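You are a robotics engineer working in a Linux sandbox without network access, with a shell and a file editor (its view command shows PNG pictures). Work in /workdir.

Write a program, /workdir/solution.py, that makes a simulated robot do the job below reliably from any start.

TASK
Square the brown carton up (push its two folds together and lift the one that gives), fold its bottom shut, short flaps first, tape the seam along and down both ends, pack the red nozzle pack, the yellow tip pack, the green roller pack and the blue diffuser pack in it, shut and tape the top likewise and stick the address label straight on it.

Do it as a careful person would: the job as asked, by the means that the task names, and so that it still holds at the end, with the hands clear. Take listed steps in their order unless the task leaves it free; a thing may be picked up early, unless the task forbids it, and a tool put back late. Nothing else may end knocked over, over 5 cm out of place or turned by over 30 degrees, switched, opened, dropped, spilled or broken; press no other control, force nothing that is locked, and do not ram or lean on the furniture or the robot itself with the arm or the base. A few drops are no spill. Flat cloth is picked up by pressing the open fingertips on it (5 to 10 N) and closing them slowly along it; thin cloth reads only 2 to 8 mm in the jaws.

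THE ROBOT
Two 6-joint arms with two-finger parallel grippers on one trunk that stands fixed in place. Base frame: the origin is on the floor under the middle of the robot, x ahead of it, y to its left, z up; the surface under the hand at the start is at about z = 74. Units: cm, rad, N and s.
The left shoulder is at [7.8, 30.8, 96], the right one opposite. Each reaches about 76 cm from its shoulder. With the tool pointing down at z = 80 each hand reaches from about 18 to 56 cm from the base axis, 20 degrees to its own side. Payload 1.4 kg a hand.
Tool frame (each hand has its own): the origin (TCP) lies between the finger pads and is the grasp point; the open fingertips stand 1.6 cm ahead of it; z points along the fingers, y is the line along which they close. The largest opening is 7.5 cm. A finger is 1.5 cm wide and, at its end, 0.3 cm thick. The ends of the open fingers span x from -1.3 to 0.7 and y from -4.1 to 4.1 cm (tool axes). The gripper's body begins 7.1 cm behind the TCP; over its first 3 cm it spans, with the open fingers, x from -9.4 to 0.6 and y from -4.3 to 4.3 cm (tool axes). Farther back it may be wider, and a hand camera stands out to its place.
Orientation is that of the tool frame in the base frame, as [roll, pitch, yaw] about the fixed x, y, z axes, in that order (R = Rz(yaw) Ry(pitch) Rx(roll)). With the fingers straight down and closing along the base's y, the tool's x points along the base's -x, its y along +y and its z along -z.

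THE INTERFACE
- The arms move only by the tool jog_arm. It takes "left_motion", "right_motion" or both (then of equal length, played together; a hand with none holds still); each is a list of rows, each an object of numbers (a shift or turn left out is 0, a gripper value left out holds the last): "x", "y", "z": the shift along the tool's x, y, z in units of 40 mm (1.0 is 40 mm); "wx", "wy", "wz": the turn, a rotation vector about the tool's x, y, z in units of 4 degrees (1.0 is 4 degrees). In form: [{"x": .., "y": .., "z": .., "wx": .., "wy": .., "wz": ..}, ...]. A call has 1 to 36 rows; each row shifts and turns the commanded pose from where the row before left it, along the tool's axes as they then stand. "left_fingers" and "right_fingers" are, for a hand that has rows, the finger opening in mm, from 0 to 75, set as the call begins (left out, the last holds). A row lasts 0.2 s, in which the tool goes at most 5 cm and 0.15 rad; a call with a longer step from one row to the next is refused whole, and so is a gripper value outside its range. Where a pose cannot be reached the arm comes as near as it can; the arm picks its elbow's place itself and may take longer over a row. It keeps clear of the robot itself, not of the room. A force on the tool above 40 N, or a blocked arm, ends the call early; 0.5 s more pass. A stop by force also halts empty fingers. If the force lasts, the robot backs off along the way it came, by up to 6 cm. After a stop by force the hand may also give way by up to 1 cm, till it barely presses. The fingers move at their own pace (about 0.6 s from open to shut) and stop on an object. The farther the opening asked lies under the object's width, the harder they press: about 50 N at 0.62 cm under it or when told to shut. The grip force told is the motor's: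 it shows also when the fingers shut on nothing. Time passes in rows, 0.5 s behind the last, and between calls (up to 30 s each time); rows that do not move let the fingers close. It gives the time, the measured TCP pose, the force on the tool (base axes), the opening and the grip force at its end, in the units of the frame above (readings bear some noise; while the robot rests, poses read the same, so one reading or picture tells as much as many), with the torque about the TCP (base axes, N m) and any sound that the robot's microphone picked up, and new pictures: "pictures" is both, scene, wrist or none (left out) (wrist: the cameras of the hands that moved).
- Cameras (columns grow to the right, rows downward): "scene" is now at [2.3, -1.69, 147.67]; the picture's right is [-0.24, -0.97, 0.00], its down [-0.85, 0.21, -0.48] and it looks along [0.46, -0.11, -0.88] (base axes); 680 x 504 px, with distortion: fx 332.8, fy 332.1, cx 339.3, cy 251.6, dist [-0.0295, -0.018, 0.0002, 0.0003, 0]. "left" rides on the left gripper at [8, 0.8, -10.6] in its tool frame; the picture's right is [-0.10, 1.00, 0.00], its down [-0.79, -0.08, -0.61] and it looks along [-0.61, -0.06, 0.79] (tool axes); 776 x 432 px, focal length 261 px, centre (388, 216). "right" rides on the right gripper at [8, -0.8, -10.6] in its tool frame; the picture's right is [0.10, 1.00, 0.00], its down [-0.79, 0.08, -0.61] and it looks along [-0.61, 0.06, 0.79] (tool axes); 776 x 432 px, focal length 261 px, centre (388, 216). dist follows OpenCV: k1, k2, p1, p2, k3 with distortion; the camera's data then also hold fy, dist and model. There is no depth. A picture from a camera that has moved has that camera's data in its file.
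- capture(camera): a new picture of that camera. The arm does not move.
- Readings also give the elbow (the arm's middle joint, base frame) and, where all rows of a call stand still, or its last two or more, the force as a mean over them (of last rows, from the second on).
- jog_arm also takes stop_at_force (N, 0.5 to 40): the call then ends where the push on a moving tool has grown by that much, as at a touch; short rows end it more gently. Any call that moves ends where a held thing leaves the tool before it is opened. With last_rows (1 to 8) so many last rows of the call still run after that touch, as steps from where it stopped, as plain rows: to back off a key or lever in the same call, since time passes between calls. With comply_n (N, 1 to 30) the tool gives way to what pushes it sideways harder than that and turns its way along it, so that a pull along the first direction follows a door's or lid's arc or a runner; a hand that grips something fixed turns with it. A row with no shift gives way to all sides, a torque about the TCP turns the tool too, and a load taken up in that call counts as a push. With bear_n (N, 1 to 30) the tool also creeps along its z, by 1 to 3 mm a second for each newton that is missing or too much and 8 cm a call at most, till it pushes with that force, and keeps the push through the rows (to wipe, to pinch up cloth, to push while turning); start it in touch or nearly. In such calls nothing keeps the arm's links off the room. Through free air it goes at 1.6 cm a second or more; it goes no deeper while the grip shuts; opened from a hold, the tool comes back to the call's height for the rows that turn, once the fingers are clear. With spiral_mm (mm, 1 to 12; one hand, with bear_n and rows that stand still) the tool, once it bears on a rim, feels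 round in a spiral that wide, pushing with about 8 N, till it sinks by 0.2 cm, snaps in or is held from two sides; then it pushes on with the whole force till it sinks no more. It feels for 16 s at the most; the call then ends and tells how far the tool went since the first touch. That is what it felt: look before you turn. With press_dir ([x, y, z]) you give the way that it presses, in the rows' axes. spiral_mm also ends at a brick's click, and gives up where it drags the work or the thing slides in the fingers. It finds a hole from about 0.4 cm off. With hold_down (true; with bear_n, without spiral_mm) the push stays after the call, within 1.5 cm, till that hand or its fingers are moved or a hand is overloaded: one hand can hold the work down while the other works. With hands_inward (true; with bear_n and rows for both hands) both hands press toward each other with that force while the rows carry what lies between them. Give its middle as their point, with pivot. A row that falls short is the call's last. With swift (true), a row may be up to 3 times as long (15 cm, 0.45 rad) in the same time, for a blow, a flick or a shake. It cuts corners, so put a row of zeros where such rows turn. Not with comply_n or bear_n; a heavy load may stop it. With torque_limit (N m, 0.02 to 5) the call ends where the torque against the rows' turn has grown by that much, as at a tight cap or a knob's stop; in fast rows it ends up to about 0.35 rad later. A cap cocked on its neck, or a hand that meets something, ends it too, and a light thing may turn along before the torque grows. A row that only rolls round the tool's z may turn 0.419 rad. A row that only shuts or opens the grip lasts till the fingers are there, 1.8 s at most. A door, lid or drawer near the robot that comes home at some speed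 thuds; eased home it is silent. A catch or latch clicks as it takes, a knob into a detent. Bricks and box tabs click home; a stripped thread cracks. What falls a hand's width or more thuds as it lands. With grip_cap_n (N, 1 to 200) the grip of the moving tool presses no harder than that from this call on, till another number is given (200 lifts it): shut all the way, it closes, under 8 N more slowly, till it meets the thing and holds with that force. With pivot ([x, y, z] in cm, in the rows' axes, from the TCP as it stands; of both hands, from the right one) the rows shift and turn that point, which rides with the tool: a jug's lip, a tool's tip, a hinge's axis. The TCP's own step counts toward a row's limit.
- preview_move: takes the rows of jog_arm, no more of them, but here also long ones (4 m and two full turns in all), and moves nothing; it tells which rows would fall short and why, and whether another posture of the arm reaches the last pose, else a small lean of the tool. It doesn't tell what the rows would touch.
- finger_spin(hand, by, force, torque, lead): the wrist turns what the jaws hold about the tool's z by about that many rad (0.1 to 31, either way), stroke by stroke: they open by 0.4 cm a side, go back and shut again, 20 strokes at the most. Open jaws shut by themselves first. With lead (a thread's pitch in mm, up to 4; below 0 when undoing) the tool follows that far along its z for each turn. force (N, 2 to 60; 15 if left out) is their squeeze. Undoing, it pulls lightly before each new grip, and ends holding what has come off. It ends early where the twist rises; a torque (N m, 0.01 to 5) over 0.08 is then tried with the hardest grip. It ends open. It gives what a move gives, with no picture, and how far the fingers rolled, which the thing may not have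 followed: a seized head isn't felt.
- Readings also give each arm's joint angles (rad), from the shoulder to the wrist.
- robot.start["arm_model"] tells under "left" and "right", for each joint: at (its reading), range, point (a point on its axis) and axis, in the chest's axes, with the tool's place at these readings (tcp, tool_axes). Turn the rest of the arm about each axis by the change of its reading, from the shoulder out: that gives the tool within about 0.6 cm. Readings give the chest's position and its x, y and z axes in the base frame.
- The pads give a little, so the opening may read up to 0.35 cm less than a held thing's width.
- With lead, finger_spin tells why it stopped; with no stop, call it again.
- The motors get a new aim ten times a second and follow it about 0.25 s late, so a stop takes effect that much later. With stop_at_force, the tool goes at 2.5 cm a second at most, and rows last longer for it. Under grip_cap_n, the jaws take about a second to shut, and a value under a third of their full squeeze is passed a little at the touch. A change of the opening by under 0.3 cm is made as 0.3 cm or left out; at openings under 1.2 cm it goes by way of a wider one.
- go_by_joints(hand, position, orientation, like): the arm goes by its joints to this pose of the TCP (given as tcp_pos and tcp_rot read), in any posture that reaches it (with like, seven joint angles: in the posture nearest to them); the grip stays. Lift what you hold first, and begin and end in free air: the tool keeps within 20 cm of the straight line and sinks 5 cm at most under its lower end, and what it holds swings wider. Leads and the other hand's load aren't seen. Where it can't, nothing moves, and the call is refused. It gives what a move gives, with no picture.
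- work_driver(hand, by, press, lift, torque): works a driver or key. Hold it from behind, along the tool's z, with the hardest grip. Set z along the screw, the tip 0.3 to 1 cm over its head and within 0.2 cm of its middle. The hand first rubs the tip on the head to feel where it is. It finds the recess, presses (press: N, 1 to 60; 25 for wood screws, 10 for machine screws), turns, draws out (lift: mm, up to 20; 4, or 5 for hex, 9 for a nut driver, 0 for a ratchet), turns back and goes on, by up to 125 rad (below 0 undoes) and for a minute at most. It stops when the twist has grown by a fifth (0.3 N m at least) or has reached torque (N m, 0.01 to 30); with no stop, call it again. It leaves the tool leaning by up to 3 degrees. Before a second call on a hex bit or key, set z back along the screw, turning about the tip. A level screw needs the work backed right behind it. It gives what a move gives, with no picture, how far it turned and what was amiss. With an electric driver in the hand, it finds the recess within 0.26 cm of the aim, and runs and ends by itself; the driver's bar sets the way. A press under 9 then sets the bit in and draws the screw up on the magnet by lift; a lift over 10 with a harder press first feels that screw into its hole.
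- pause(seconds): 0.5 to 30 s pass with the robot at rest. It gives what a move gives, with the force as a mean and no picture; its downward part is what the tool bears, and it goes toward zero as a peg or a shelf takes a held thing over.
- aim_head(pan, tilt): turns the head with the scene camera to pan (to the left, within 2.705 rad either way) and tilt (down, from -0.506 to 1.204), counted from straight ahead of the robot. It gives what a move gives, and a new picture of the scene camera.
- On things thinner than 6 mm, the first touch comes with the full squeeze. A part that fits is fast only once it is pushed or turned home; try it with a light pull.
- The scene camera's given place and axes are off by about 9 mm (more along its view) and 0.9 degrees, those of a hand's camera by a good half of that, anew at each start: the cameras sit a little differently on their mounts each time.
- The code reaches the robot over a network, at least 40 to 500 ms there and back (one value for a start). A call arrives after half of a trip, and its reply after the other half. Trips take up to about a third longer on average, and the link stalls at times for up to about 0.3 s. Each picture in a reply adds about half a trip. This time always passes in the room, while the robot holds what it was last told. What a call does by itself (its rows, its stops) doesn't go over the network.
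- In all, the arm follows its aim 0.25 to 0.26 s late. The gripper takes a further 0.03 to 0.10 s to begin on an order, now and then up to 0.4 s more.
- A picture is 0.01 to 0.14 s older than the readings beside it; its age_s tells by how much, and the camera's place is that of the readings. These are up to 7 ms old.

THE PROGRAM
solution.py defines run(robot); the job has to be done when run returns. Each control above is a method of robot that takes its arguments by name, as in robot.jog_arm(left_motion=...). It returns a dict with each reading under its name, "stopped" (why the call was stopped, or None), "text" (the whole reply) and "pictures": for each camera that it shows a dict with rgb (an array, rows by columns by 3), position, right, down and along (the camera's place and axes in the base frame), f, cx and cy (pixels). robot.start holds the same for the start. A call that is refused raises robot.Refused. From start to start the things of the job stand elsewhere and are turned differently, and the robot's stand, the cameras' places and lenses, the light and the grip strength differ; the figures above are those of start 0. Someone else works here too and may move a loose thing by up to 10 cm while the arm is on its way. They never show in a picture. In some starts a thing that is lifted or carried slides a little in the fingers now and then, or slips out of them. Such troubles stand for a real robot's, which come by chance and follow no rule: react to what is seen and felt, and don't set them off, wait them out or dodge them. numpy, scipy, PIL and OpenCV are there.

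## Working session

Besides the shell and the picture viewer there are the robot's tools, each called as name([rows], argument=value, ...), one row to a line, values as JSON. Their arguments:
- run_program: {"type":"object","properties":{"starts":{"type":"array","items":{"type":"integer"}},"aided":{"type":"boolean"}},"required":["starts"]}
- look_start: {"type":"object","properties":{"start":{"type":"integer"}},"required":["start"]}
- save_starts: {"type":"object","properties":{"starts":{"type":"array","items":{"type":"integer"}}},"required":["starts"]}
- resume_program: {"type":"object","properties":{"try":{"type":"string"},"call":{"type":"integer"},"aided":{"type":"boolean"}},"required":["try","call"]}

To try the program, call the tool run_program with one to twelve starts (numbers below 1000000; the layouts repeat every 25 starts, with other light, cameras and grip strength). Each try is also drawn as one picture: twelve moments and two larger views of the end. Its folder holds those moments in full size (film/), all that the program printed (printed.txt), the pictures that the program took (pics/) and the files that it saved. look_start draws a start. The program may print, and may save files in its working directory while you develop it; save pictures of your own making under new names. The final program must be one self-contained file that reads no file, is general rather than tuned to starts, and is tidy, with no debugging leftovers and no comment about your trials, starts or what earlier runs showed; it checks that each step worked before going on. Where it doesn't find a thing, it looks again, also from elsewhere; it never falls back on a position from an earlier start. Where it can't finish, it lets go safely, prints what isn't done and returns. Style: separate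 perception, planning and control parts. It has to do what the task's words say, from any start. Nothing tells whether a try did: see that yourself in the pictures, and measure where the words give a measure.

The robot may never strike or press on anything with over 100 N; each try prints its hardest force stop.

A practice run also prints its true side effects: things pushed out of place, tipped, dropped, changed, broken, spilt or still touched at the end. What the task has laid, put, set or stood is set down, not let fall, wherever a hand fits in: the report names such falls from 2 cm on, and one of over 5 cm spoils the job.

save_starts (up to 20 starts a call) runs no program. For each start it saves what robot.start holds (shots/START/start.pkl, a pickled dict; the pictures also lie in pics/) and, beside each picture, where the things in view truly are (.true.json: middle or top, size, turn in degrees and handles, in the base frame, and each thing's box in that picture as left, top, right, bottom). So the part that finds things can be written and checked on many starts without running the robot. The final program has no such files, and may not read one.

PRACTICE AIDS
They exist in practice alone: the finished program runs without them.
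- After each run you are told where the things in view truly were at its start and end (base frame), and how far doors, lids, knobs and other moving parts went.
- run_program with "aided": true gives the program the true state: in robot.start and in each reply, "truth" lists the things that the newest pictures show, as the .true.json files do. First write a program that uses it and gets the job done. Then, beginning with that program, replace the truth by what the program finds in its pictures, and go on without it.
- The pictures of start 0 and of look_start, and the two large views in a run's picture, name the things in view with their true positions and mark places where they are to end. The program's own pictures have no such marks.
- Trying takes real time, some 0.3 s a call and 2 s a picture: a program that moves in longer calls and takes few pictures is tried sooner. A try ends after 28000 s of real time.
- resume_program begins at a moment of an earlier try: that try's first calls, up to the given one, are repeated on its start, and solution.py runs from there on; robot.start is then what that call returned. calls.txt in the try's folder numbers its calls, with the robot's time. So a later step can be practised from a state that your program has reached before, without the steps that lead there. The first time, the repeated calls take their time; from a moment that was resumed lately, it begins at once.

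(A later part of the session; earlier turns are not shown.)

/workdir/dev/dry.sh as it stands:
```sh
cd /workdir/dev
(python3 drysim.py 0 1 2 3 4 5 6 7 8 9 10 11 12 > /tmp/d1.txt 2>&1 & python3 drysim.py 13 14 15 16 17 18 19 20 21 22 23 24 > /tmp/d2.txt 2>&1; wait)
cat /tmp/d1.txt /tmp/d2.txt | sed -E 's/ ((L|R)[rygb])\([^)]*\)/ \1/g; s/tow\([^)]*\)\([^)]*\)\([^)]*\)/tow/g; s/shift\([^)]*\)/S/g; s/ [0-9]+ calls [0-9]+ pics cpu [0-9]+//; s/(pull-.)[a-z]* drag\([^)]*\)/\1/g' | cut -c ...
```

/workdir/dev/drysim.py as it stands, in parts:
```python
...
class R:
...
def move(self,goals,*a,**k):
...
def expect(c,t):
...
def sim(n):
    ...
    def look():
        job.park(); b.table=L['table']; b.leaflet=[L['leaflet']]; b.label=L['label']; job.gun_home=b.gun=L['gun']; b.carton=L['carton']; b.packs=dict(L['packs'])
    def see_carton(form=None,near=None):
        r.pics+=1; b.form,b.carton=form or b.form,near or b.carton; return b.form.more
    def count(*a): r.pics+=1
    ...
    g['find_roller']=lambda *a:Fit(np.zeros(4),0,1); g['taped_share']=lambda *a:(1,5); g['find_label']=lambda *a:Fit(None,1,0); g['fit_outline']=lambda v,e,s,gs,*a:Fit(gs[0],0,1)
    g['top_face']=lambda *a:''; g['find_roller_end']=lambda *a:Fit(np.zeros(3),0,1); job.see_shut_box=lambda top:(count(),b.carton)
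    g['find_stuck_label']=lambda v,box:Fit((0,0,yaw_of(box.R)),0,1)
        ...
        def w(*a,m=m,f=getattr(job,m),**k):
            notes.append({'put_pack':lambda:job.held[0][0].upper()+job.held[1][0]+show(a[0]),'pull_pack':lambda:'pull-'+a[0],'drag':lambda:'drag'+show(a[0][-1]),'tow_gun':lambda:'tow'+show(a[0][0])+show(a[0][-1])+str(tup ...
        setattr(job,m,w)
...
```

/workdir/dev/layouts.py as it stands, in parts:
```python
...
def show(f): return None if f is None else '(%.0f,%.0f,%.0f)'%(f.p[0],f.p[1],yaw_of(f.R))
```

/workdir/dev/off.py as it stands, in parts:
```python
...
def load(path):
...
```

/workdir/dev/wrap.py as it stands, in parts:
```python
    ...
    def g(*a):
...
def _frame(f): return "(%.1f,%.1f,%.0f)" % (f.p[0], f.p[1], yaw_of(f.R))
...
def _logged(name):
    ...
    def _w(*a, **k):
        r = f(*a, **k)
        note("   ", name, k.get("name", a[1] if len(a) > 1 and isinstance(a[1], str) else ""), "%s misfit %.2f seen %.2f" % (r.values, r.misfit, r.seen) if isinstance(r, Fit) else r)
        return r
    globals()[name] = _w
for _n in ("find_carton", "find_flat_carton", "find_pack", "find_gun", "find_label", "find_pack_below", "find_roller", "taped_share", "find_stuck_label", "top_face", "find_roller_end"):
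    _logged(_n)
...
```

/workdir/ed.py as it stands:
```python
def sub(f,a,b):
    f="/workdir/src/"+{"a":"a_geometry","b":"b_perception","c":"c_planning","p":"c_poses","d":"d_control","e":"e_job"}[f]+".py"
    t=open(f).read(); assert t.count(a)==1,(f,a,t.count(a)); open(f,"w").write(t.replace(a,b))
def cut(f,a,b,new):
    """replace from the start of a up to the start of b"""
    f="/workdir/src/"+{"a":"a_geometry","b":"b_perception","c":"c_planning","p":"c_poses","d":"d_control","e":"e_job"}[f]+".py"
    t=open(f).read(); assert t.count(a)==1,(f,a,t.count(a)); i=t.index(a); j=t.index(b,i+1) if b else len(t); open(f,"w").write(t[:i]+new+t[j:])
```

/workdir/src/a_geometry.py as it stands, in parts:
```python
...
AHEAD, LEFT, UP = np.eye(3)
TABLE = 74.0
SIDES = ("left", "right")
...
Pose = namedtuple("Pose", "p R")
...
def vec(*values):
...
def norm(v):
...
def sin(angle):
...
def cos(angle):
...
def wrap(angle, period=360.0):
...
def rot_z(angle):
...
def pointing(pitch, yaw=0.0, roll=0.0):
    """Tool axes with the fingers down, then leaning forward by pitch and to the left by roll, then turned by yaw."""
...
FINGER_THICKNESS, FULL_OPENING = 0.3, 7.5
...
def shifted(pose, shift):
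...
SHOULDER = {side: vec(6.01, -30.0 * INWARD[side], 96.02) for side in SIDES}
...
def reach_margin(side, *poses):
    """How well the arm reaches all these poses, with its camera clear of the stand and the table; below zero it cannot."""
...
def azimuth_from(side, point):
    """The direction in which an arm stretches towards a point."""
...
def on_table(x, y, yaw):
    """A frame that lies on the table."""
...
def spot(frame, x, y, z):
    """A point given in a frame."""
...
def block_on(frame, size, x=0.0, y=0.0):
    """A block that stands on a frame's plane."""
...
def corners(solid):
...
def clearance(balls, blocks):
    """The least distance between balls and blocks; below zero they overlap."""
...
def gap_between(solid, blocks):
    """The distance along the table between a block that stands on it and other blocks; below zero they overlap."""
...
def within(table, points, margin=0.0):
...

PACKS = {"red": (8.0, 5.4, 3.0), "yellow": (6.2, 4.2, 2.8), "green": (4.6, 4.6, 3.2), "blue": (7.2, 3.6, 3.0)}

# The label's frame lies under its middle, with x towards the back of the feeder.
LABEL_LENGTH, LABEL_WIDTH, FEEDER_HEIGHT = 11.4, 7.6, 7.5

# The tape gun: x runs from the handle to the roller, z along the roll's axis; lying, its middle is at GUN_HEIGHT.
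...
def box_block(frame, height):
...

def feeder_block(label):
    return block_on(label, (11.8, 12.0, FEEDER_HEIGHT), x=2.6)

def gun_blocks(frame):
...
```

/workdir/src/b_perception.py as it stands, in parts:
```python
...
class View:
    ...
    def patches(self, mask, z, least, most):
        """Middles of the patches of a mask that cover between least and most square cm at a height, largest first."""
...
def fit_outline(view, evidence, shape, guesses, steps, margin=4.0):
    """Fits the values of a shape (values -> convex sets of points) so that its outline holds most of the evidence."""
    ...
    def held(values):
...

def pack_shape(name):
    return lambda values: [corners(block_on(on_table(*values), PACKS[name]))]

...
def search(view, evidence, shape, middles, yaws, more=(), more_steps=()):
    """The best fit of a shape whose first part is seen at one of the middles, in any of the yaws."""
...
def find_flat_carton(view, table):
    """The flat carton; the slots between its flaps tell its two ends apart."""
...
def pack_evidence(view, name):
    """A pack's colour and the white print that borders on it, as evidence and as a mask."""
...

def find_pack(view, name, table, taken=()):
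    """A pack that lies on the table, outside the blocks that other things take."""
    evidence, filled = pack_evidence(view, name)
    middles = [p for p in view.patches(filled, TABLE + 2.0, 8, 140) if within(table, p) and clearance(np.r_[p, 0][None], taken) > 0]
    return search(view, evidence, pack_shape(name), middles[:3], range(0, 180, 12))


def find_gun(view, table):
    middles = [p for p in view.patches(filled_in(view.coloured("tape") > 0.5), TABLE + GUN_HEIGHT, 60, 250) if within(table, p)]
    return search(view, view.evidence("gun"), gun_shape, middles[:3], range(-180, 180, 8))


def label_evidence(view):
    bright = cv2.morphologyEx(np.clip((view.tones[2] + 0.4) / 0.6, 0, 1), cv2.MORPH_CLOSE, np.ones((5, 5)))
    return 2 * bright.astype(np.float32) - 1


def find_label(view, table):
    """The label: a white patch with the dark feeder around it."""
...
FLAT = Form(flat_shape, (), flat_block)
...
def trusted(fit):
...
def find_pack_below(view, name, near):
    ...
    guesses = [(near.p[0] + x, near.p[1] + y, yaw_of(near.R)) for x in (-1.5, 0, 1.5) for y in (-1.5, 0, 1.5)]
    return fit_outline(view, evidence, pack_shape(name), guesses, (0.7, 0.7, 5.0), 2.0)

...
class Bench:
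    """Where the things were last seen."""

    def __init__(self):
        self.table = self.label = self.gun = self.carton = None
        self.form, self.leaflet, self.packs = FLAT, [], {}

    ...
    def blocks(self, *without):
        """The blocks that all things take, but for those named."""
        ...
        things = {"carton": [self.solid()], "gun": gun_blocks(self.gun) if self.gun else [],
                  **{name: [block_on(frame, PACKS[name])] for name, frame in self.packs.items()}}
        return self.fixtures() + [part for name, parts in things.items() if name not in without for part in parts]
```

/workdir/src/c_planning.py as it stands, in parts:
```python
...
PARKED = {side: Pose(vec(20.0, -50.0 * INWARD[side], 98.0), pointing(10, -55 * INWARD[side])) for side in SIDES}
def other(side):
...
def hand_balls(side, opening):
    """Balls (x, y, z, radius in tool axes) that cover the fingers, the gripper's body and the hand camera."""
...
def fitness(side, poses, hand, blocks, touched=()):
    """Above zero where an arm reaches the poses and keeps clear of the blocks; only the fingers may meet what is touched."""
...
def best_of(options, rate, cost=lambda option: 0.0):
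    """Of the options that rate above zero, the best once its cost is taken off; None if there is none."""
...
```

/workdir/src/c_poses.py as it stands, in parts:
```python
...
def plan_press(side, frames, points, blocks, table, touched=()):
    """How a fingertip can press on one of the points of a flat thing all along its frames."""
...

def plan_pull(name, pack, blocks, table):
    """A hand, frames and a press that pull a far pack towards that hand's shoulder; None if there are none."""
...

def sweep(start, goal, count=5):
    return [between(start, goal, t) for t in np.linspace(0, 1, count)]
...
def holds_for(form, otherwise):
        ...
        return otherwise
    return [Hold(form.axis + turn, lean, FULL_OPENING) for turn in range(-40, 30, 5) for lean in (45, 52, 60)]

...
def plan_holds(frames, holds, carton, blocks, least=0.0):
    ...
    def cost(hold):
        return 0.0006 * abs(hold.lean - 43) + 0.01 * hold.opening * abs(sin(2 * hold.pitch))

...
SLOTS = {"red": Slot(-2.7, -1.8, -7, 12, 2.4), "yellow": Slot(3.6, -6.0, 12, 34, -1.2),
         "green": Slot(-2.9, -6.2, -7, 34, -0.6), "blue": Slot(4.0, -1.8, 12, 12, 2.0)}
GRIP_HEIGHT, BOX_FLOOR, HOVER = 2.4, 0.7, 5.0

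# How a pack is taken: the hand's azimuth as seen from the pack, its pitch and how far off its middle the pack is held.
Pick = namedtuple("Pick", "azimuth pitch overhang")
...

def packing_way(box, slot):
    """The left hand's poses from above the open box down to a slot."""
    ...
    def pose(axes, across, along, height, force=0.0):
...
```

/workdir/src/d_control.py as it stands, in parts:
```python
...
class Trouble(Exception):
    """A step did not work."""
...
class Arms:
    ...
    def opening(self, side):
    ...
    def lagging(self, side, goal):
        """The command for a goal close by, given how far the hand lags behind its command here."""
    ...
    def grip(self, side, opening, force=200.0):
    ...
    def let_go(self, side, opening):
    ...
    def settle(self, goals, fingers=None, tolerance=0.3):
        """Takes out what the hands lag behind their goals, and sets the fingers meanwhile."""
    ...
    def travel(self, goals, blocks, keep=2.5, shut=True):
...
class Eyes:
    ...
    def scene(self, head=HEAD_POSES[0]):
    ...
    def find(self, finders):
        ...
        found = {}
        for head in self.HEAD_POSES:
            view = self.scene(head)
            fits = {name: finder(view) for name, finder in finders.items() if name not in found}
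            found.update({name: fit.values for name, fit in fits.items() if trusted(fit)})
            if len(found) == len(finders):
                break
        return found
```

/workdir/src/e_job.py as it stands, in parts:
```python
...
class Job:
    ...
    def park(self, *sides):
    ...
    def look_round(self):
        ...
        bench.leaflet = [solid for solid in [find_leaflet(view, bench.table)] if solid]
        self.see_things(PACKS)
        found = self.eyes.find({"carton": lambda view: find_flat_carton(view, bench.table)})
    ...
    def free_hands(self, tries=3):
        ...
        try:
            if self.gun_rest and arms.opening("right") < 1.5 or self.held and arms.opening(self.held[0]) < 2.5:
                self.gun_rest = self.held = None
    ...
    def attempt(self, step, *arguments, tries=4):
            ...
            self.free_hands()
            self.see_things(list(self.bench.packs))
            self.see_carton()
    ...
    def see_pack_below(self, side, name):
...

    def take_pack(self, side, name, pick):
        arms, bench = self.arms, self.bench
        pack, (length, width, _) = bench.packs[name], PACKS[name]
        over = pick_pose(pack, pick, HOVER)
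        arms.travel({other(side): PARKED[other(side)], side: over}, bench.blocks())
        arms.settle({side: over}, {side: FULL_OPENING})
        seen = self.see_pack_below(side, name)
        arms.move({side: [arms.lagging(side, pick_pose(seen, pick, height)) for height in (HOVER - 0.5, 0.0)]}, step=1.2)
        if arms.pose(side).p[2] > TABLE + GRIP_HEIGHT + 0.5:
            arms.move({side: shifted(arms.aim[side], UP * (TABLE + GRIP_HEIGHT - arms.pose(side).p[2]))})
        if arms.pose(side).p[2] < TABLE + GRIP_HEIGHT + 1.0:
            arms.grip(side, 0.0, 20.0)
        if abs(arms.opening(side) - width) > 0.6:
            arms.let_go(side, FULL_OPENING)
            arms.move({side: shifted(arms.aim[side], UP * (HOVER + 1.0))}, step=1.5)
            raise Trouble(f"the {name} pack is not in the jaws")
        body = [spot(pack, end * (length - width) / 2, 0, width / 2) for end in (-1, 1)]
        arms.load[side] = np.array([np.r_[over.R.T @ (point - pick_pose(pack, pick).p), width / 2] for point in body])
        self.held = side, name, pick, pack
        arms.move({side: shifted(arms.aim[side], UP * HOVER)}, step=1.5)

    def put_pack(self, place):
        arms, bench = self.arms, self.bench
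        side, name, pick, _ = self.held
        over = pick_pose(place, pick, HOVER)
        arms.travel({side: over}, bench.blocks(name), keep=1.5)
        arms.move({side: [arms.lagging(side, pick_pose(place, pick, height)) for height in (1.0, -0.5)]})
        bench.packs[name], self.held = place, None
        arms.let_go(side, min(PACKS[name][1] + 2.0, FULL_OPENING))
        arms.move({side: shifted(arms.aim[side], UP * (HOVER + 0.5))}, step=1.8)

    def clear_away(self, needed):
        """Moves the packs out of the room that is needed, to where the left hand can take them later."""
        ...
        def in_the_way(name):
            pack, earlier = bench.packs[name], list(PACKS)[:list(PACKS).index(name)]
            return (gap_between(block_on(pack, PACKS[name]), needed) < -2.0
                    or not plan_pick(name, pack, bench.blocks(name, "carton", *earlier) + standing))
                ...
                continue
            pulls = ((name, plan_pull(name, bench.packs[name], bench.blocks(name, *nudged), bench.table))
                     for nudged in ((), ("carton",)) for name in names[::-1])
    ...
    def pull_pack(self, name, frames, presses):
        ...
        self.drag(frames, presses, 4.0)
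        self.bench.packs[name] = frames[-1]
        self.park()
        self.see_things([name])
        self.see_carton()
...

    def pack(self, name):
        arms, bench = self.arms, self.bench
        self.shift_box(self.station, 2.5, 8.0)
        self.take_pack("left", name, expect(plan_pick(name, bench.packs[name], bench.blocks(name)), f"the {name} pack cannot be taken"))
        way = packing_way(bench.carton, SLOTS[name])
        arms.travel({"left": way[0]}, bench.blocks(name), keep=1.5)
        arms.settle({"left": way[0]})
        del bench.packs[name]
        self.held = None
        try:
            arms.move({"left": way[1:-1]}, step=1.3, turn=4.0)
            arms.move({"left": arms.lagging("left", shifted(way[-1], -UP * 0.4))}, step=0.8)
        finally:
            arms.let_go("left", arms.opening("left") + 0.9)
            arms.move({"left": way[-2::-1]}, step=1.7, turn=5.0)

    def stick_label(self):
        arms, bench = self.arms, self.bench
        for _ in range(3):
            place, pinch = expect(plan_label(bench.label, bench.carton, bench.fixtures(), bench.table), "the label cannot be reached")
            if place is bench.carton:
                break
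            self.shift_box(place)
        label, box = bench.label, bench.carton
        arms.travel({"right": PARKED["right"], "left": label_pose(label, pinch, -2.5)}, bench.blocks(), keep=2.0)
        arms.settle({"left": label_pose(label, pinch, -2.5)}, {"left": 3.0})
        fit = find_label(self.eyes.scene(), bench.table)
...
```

```bash
cd /workdir && python3 - <<'EOF'
from ed import sub,cut
sub('a','''"blue": (7.2, 3.6, 3.0)}
''','''"blue": (7.2, 3.6, 3.0)}

# A pack on the table: the frame under its middle, and its length, width and height as it lies there.
Pack = namedtuple("Pack", "p R size")
''')
sub('a','''def feeder_block(label):''','''def pack_block(pack):
    return block_on(pack, pack.size)


def feeder_block(label):''')
sub('b','''def pack_shape(name):
    return lambda values: [corners(block_on(on_table(*values), PACKS[name]))]''','''def pack_shape(size):
    return lambda values: [corners(block_on(on_table(*values), size))]''')
cut('b','def find_pack(view','def find_gun','''def find_pack(view, name, table, taken=()):
    """A pack on the table, flat or tipped over, outside the blocks that other things take; the fit's values are a Pack."""
    evidence, filled = pack_evidence(view, name)
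    middles = [p for p in view.patches(filled, TABLE + 2.0, 8, 140) if within(table, p) and clearance(np.r_[p, 0][None], taken) > 0]
    length, width, height = PACKS[name]
    fits = {size: search(view, evidence, pack_shape(size), middles[:3], range(0, 180, 12))
            for size in ((length, width, height), (length, height, width), (width, height, length))}
    size = min(fits, key=lambda size: fits[size].misfit + 0.05 * (size != PACKS[name]))
    return fits[size]._replace(values=Pack(*on_table(*fits[size].values), size)) if middles else fits[size]


def shows_inside(view, name, box):
    """Whether a pack shows on the floor of the open box."""
    return any(within(box_block(box, 0), p, -1.0) for p in view.patches(pack_evidence(view, name)[1], TABLE + 3.0, 5, 140))


''')
sub('b','return fit_outline(view, evidence, pack_shape(name), guesses','return fit_outline(view, evidence, pack_shape(near.size), guesses')
sub('b','{name: [block_on(frame, PACKS[name])] for name, frame in self.packs.items()}','{name: [pack_block(pack)] for name, pack in self.packs.items()}')
sub('b','''    """Where the things were last seen."""
''','''    """Where the things were last seen. Packs that are not yet in the box are loose; those on the table have a place."""
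''')
sub('b','self.form, self.leaflet, self.packs = FLAT, [], {}','self.form, self.leaflet, self.packs, self.loose = FLAT, [], {}, list(PACKS)')

cut('p','def plan_pull(','def sweep(','''def plan_pull(pack, blocks, table):
    """Frames and a press by which a fingertip, hooked over a pack's far edge, draws it nearer; None if there are none."""
    for side in sorted(SIDES, key=lambda side: norm(pack.p - SHOULDER[side])):
        for swing in (0, 25, -25):
            away = rot_z(azimuth_from(side, pack.p) + swing) @ AHEAD
            frames = sweep(pack, shifted(pack, -3.5 * away), 3)
            edge = 0.5 / np.abs(pack.R.T @ away / pack.size).max()
            if min(gap_between(block_on(frame, pack.size), blocks) for frame in frames[1:]) > 0.5:
                press = plan_press(side, frames, [tuple(pack.R.T @ away * (edge + 1.3) + UP * (pack.size[2] - 0.4))], blocks, table)
                if press:
                    return frames, {side: press}
    return None


''')
sub('p','for lean in (45, 52, 60)]','for lean in (64, 68, 72)]')
sub('p','return 0.0006 * abs(hold.lean - 43) + 0.01 * hold.opening * abs(sin(2 * hold.pitch))',
 'return 0.01 * abs(hold.lean - 72) + 0.07 * abs(sin(2 * hold.pitch)) if hold.opening else 0.0006 * abs(hold.lean - 43)')
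cut('p','# How a pack is taken','def packing_way','''# How a pack is taken: the hand's azimuth as seen from the pack, its pitch, how far off its middle the pack is held, and
# by how much the jaws turn the pack as they shut.
Pick = namedtuple("Pick", "azimuth pitch overhang skew", defaults=[0])


def pick_pose(pack, pick, height=0.0):
    way = pack.R @ rot_z(pick.azimuth + pick.skew)
    return Pose(pack.p + way @ vec(pick.overhang, 0, GRIP_HEIGHT + height), way @ pointing(pick.pitch))


def picks_of(pack, overhang, skews=(0,)):
    length, width, _ = pack.size
    overhang = float(np.clip(overhang, 1.5 - length / 2, length / 2 - 1.5))
    return [Pick(azimuth, pitch, overhang, skew) for azimuth in range(0, 360, 90 if length < 5.5 else 180)
            for pitch in (6, 12, 20, 27, 34, 40, 45) for skew in skews if (width + 2 * sin(abs(skew))) / cos(skew) < 6.5]


def pick_fitness(side, pack, pick, blocks):
    return fitness(side, [pick_pose(pack, pick), pick_pose(pack, pick, HOVER)], hand_balls(side, FULL_OPENING), blocks)


def plan_pick(name, pack, blocks, least=0.0):
    """How the left hand takes a pack so that it will lie level in its slot, or None."""
    slot = SLOTS[name]
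    picks = [pick for pick in picks_of(pack, slot.overhang) if abs(pick.pitch - slot.pitch) <= 22]
    return best_of(picks, lambda pick: pick_fitness("left", pack, pick, blocks) - least, lambda pick: 0.006 * abs(pick.pitch - slot.pitch))


def plan_set_aside(side, name, pack, blocks, needed, table, standing, margin):
    """A pick and a free place for a pack, outside the needed room, from which the left hand can pack it later; or None."""
    def rate(option):
        pick, place = option
        solid, straight = pack_block(place), pick._replace(skew=0)
        if not within(table, corners(solid), margin) or reach_margin(side, pick_pose(place, straight)) < 0.02:
            return -1.0
        room = min(gap_between(solid, needed) + 2.8 - margin, gap_between(solid, blocks) - margin)
        if room < 0 or not plan_pick(name, place, [*blocks, *standing], 0.04):
            return -1.0
        return min(0.08 + room / 25, usable[pick], pick_fitness(side, place, straight, blocks))

    usable = {pick: pick_fitness(side, pack, pick, blocks) - 0.02 for pick in picks_of(pack, 0.0, (0, 14, -14, 27, -27, 38, -38))}
    picks = sorted((pick for pick in usable if usable[pick] > 0), key=lambda pick: 0.002 * abs(pick.pitch - 25) + 0.005 * abs(pick.skew) - usable[pick])
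    options = [(pick, Pack(*on_table(x, y, azimuth - pick.azimuth), pack.size)) for pick in picks[:3] for azimuth in (-90, -45, 0, 45)
               for x in np.arange(26.0, 66.0, 2.5) for y in np.arange(-10.0, 45.0, 2.5)]
    return best_of(options, rate, lambda option: 0.0012 * norm(option[1].p - vec(42, 38, TABLE)) + 0.003 * abs(option[0].skew))


''')
cut('e','        self.see_things(PACKS)','    def see_carton','''        self.see_things()
        expect(len(bench.packs) == len(PACKS), "not all packs are found")
        found = self.eyes.find({"carton": lambda view: find_flat_carton(view, bench.table)})
        bench.carton = on_table(*expect(found, "the flat carton is not found")["carton"])
        self.gun_home = bench.gun

    def see_things(self):
        """Finds the gun, the label and the loose packs; what the carton hides keeps its place. The hands are parked."""
        bench = self.bench
        found = self.eyes.find({"gun": lambda view: find_gun(view, bench.table), "label": lambda view: find_label(view, bench.table)})
        bench.gun = on_table(*found["gun"]) if "gun" in found else expect(bench.gun, "the tape gun is not found")
        bench.label = on_table(*found["label"]) if "label" in found else expect(bench.label, "the label is not found")
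        taken = gun_blocks(bench.gun) + ([bench.solid()] if bench.form is not FLAT else [])
        bench.packs.update(self.eyes.find({name: functools.partial(find_pack, name=name, table=bench.table, taken=taken) for name in bench.loose}))

''')
sub('d','''        for head in self.HEAD_POSES:
            view = self.scene(head)
            fits = {name: finder(view) for name, finder in finders.items() if name not in found}
            found.update({name: fit.values for name, fit in fits.items() if trusted(fit)})
            if len(found) == len(finders):
                break
''','''        for head in self.HEAD_POSES:
            if len(found) < len(finders):
                view = self.scene(head)
                fits = {name: finder(view) for name, finder in finders.items() if name not in found}
                found.update({name: fit.values for name, fit in fits.items() if trusted(fit)})
''')
sub('e','self.held and arms.opening(self.held[0]) < 2.5','self.held and arms.opening(self.held[0]) < 2.0')
sub('e','self.see_things(list(self.bench.packs))','self.see_things()')
cut('e','    def take_pack(','    def clear_away','''    def take_pack(self, side, name, pick):
        arms, bench = self.arms, self.bench
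        pack = bench.packs[name]
        over = pick_pose(pack, pick, HOVER)
        arms.travel({other(side): PARKED[other(side)], side: over}, bench.blocks())
        arms.settle({side: over}, {side: FULL_OPENING})
        seen = self.see_pack_below(side, name)
        arms.move({side: [arms.lagging(side, pick_pose(seen, pick, height)) for height in (HOVER - 0.5, 0.0)]}, step=1.2)
        if arms.pose(side).p[2] > TABLE + GRIP_HEIGHT + 0.5:
            arms.move({side: shifted(arms.aim[side], UP * (TABLE + GRIP_HEIGHT - arms.pose(side).p[2]))})
        if arms.pose(side).p[2] < TABLE + GRIP_HEIGHT + 1.0:
            arms.grip(side, 0.0, 20.0)
        if not 2.2 < arms.opening(side) < 6.6:
            arms.let_go(side, FULL_OPENING)
            arms.move({side: shifted(arms.aim[side], UP * (HOVER + 1.0))}, step=1.5)
            raise Trouble(f"the {name} pack is not in the jaws")
        pick, (length, width, _) = pick._replace(skew=0), pack.size
        hand, body = pick_pose(pack, pick), [spot(pack, end * (length - width) / 2, 0, width / 2) for end in (-1, 1)]
        arms.load[side] = np.array([np.r_[hand.R.T @ (point - hand.p), width / 2] for point in body])
        self.held = side, name, pick, bench.packs.pop(name)
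        arms.move({side: shifted(arms.aim[side], UP * HOVER)}, step=1.5)

    def put_pack(self, place):
        arms, bench = self.arms, self.bench
        side, name, pick, _ = self.held
        arms.travel({side: pick_pose(place, pick, HOVER)}, bench.blocks(), keep=1.5)
        arms.move({side: [arms.lagging(side, pick_pose(place, pick, height)) for height in (1.0, -0.5)]})
        bench.packs[name], self.held = place, None
        arms.let_go(side, min(arms.opening(side) + 2.2, FULL_OPENING))
        arms.move({side: shifted(arms.aim[side], UP * (HOVER + 0.5))}, step=1.8)

''')
sub('e','gap_between(block_on(pack, PACKS[name]), needed) < -2.0','gap_between(pack_block(pack), needed) < -2.0')
sub('e','plan_pull(name, bench.packs[name], bench.blocks(name, *nudged), bench.table)','plan_pull(bench.packs[name], bench.blocks(name, *nudged), bench.table)')
sub('e','''        self.bench.packs[name] = frames[-1]
        self.park()
        self.see_things([name])''','''        self.bench.packs[name] = Pack(*frames[-1], self.bench.packs[name].size)
        self.park()
        self.see_things()''')
cut('e','    def pack(self, name):','    def stick_label','''    def pack(self, name):
        """Puts a pack in its slot and looks into the box for it; there it also looks for one that has slipped and is not on the table."""
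        arms, bench = self.arms, self.bench
        self.shift_box(self.station, 2.5, 8.0)
        if name in bench.packs:
            self.take_pack("left", name, expect(plan_pick(name, bench.packs[name], bench.blocks(name)), f"the {name} pack cannot be taken"))
        way = packing_way(bench.carton, SLOTS[name])
        arms.travel({"left": way[0]}, bench.blocks(), keep=1.5)
        if self.held:
            arms.settle({"left": way[0]})
            self.lower_pack(way)
        expect(shows_inside(self.eyes.hand("left"), name, bench.carton), f"the {name} pack is not seen in the box")
        bench.loose.remove(name)

    def lower_pack(self, way):
        arms = self.arms
        try:
            arms.move({"left": way[1:-1]}, step=1.3, turn=4.0)
            arms.move({"left": arms.lagging("left", shifted(way[-1], -UP * 0.4))}, step=0.8)
            expect(arms.pose("left").p[2] < way[-1].p[2] + 4.0, "the pack does not go down into the box")
            self.held = None
            arms.let_go("left", arms.opening("left") + 0.9)
        finally:
            arms.move({"left": [pose for pose in way[-2:0:-1] if pose.p[2] > arms.pose("left").p[2]] + way[:1]}, step=1.7, turn=5.0)

''')
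EOF
grep -n "PACKS\[" src/*.py
python3 - <<'EOF'
import re
t=open('/workdir/dev/wrap.py').read()
t=t.replace('"%s misfit %.2f seen %.2f" % (r.values, r.misfit, r.seen)','"%s misfit %.2f seen %.2f" % (_frame(r.values) + str(r.values.size) if isinstance(r.values, Pack) else r.values, r.misfit, r.seen)').replace('"top_face", "find_roller_end"','"top_face", "find_roller_end", "shows_inside"')
open('/workdir/dev/wrap.py','w').write(t)
t=open('/workdir/dev/drysim.py').read()
t=t.replace("b.packs=dict(L['packs'])","b.packs={k:Pack(*v,PACKS[k]) for k,v in L['packs'].items()}").replace("g['top_face']=lambda *a:''","g['top_face']=lambda *a:''; g['shows_inside']=lambda *a:True; job.eyes.hand=lambda s:count()").replace("job.held[1][0]+show(a[0])","job.held[1][0]+show(a[0])")
open('/workdir/dev/drysim.py','w').write(t)
EOF
sh dev/dry.sh 140
```

```text
src/b_perception.py:298:    length, width, height = PACKS[name]
src/b_perception.py:301:    size = min(fits, key=lambda size: fits[size].misfit + 0.05 * (size != PACKS[name]))
0 OK 942s Ly Lr Lb Lg drag(44,-10,-3) roll S tow S roll roll S S tow S
1 OK 881s Lr Lg drag(44,-10,-3) roll S tow S roll roll S tow
2 OK 912s Lr Lg Ly Lb drag(44,-6,-3) roll S S roll roll S S
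3 OK 957s Lb Ly Lg Lr drag(44,-10,-3) roll S tow S roll roll S tow S
4 OK 900s Lg Ly Lb Rr Lr roll S S roll roll S
5 OK 880s Ly Lg roll S tow S roll roll S tow
6 OK 916s Ly Lr Lg Lb drag(45,-9,-3) roll S tow S roll roll S tow
7 OK 865s Ly Lb Lr drag(41,-8,-3) roll S S roll roll S
8 OK 924s Ly Lb Lr drag(44,-10,-3) roll S tow S roll roll S tow S
9 OK 946s Lr Ly pull-g Rg Lg drag(43,-12,-3) roll squeeze_along:l -0.03 squeeze_along:l -0.01 S tow S roll roll S S tow
10 OK 901s Lr Lb Lg drag(42,-14,-3) roll S tow S roll roll S tow
11 OK 882s Lg Lb Lr Ly drag(36,-3,-3) drag:r -0.01 roll S S roll roll S
12 OK 892s Lr Lb drag(44,-10,-3) roll S tow S roll roll S tow S
13 OK 884s Ly Lr drag(44,-8,-3) roll S tow S roll roll S tow
14 OK 966s Lr Lb Ly Rg Lg drag(44,-10,-3) roll S tow S roll roll S tow S
15 OK 913s Ly Lb Lg Lr drag(38,-11,-3) roll S S roll roll S S
16 OK 946s Ly Lr Lb pull-g Lg drag(47,-7,-3) roll S tow S roll roll S tow
17 OK 960s Lr Ry Ly pull-b Rb Lb drag(44,-10,-3) roll S tow S roll roll S tow S
18 OK 899s Lr Ly Lg drag(44,-6,-3) roll S tow S roll roll S tow
19 OK 952s Lg Ly Lr Rb Lb drag(44,0,-3) roll S tow S roll roll S tow
20 FAIL squaring the carton up 45s Lr Lg !a pack can be neither taken nor pulled@make_room/square_up
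21 OK 964s Lg Lr Lb pull-y Ry Ly drag(44,-10,-3) roll S tow S roll roll S tow S
22 OK 886s Lr Ly drag(44,-8,-3) roll S tow S roll roll S tow
23 OK 961s Lr Ly Lg Rb Lb drag(44,-10,-3) roll S tow S roll roll S tow S
24 OK 907s Lb Lr Lg drag(44,-4,-3) roll S tow S roll roll S S
```

```bash
cd /workdir; ls; wc -l src/*; cat mk.sh; cat mkdev.py
```

```text
aims.py
dev
dry.py
ed.py
mk.sh
mkdev.py
pics
runs
sc.py
shots
solution.py
src
src_bak1
src_bak2
src_bak3
src_old
stack.py
stack2.py
start0
tools_mont.py
tr.sh
v
   308 src/a_geometry.py
   455 src/b_perception.py
   127 src/c_planning.py
   498 src/c_poses.py
   168 src/d_control.py
   703 src/e_job.py
  2259 total
cd /workdir; cat src/a_geometry.py src/b_perception.py src/c_planning.py src/c_poses.py src/d_control.py src/e_job.py "$@" > solution.py
#!/usr/bin/env python3
# mkdev.py [stop_after] [run step|cNN|nNN] [extras]
import sys,glob,pickle,base64,subprocess
subprocess.run(['sh','/workdir/mk.sh','dev/wrap.py']+sys.argv[4:])
t=open('/workdir/solution.py').read()
if len(sys.argv)>1 and sys.argv[1]!='-': t=t.replace('STOP_AFTER = None','STOP_AFTER = '+sys.argv[1])
if len(sys.argv)>3 and sys.argv[2]!='-':
    d=glob.glob(f'/workdir/runs/{sys.argv[2]}*')[0]; S=pickle.load(open(d+'/states.pkl','rb')); key=sys.argv[3]
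    if key[0]=='n':
        n=int(key[1:]); L={e[0]:e for e in pickle.load(open(d+'/log.pkl','rb'))}
        s=list(max((s for s in S.values() if s[1]<=n),key=lambda s:s[1])); s[1]=n
        k=max(k for k in L if k<=n and 'left_tcp_pos' in L[k][3]); s[3]={a:b for a,b in L[k][3].items() if a!='truth'}
        aim=L[min(n+1,max(L))][4]
        s[2][1]['arms'][1]['aim']=('@dict',{h:('@nt','Pose',[('@np',v.tolist(),v.shape) for v in a]) for h,a in aim.items()})
        s[2][1]['eyes'][1]['head']=None
    else: s=S[int(key) if key.isdigit() else key]
    t=t.replace('RESUME = None','RESUME = '+repr(base64.b64encode(pickle.dumps(tuple(s),2)).decode())); print('resume',d,'call',s[1])
open('/workdir/solution.py','w').write(t); compile(t,'solution.py','exec')
```

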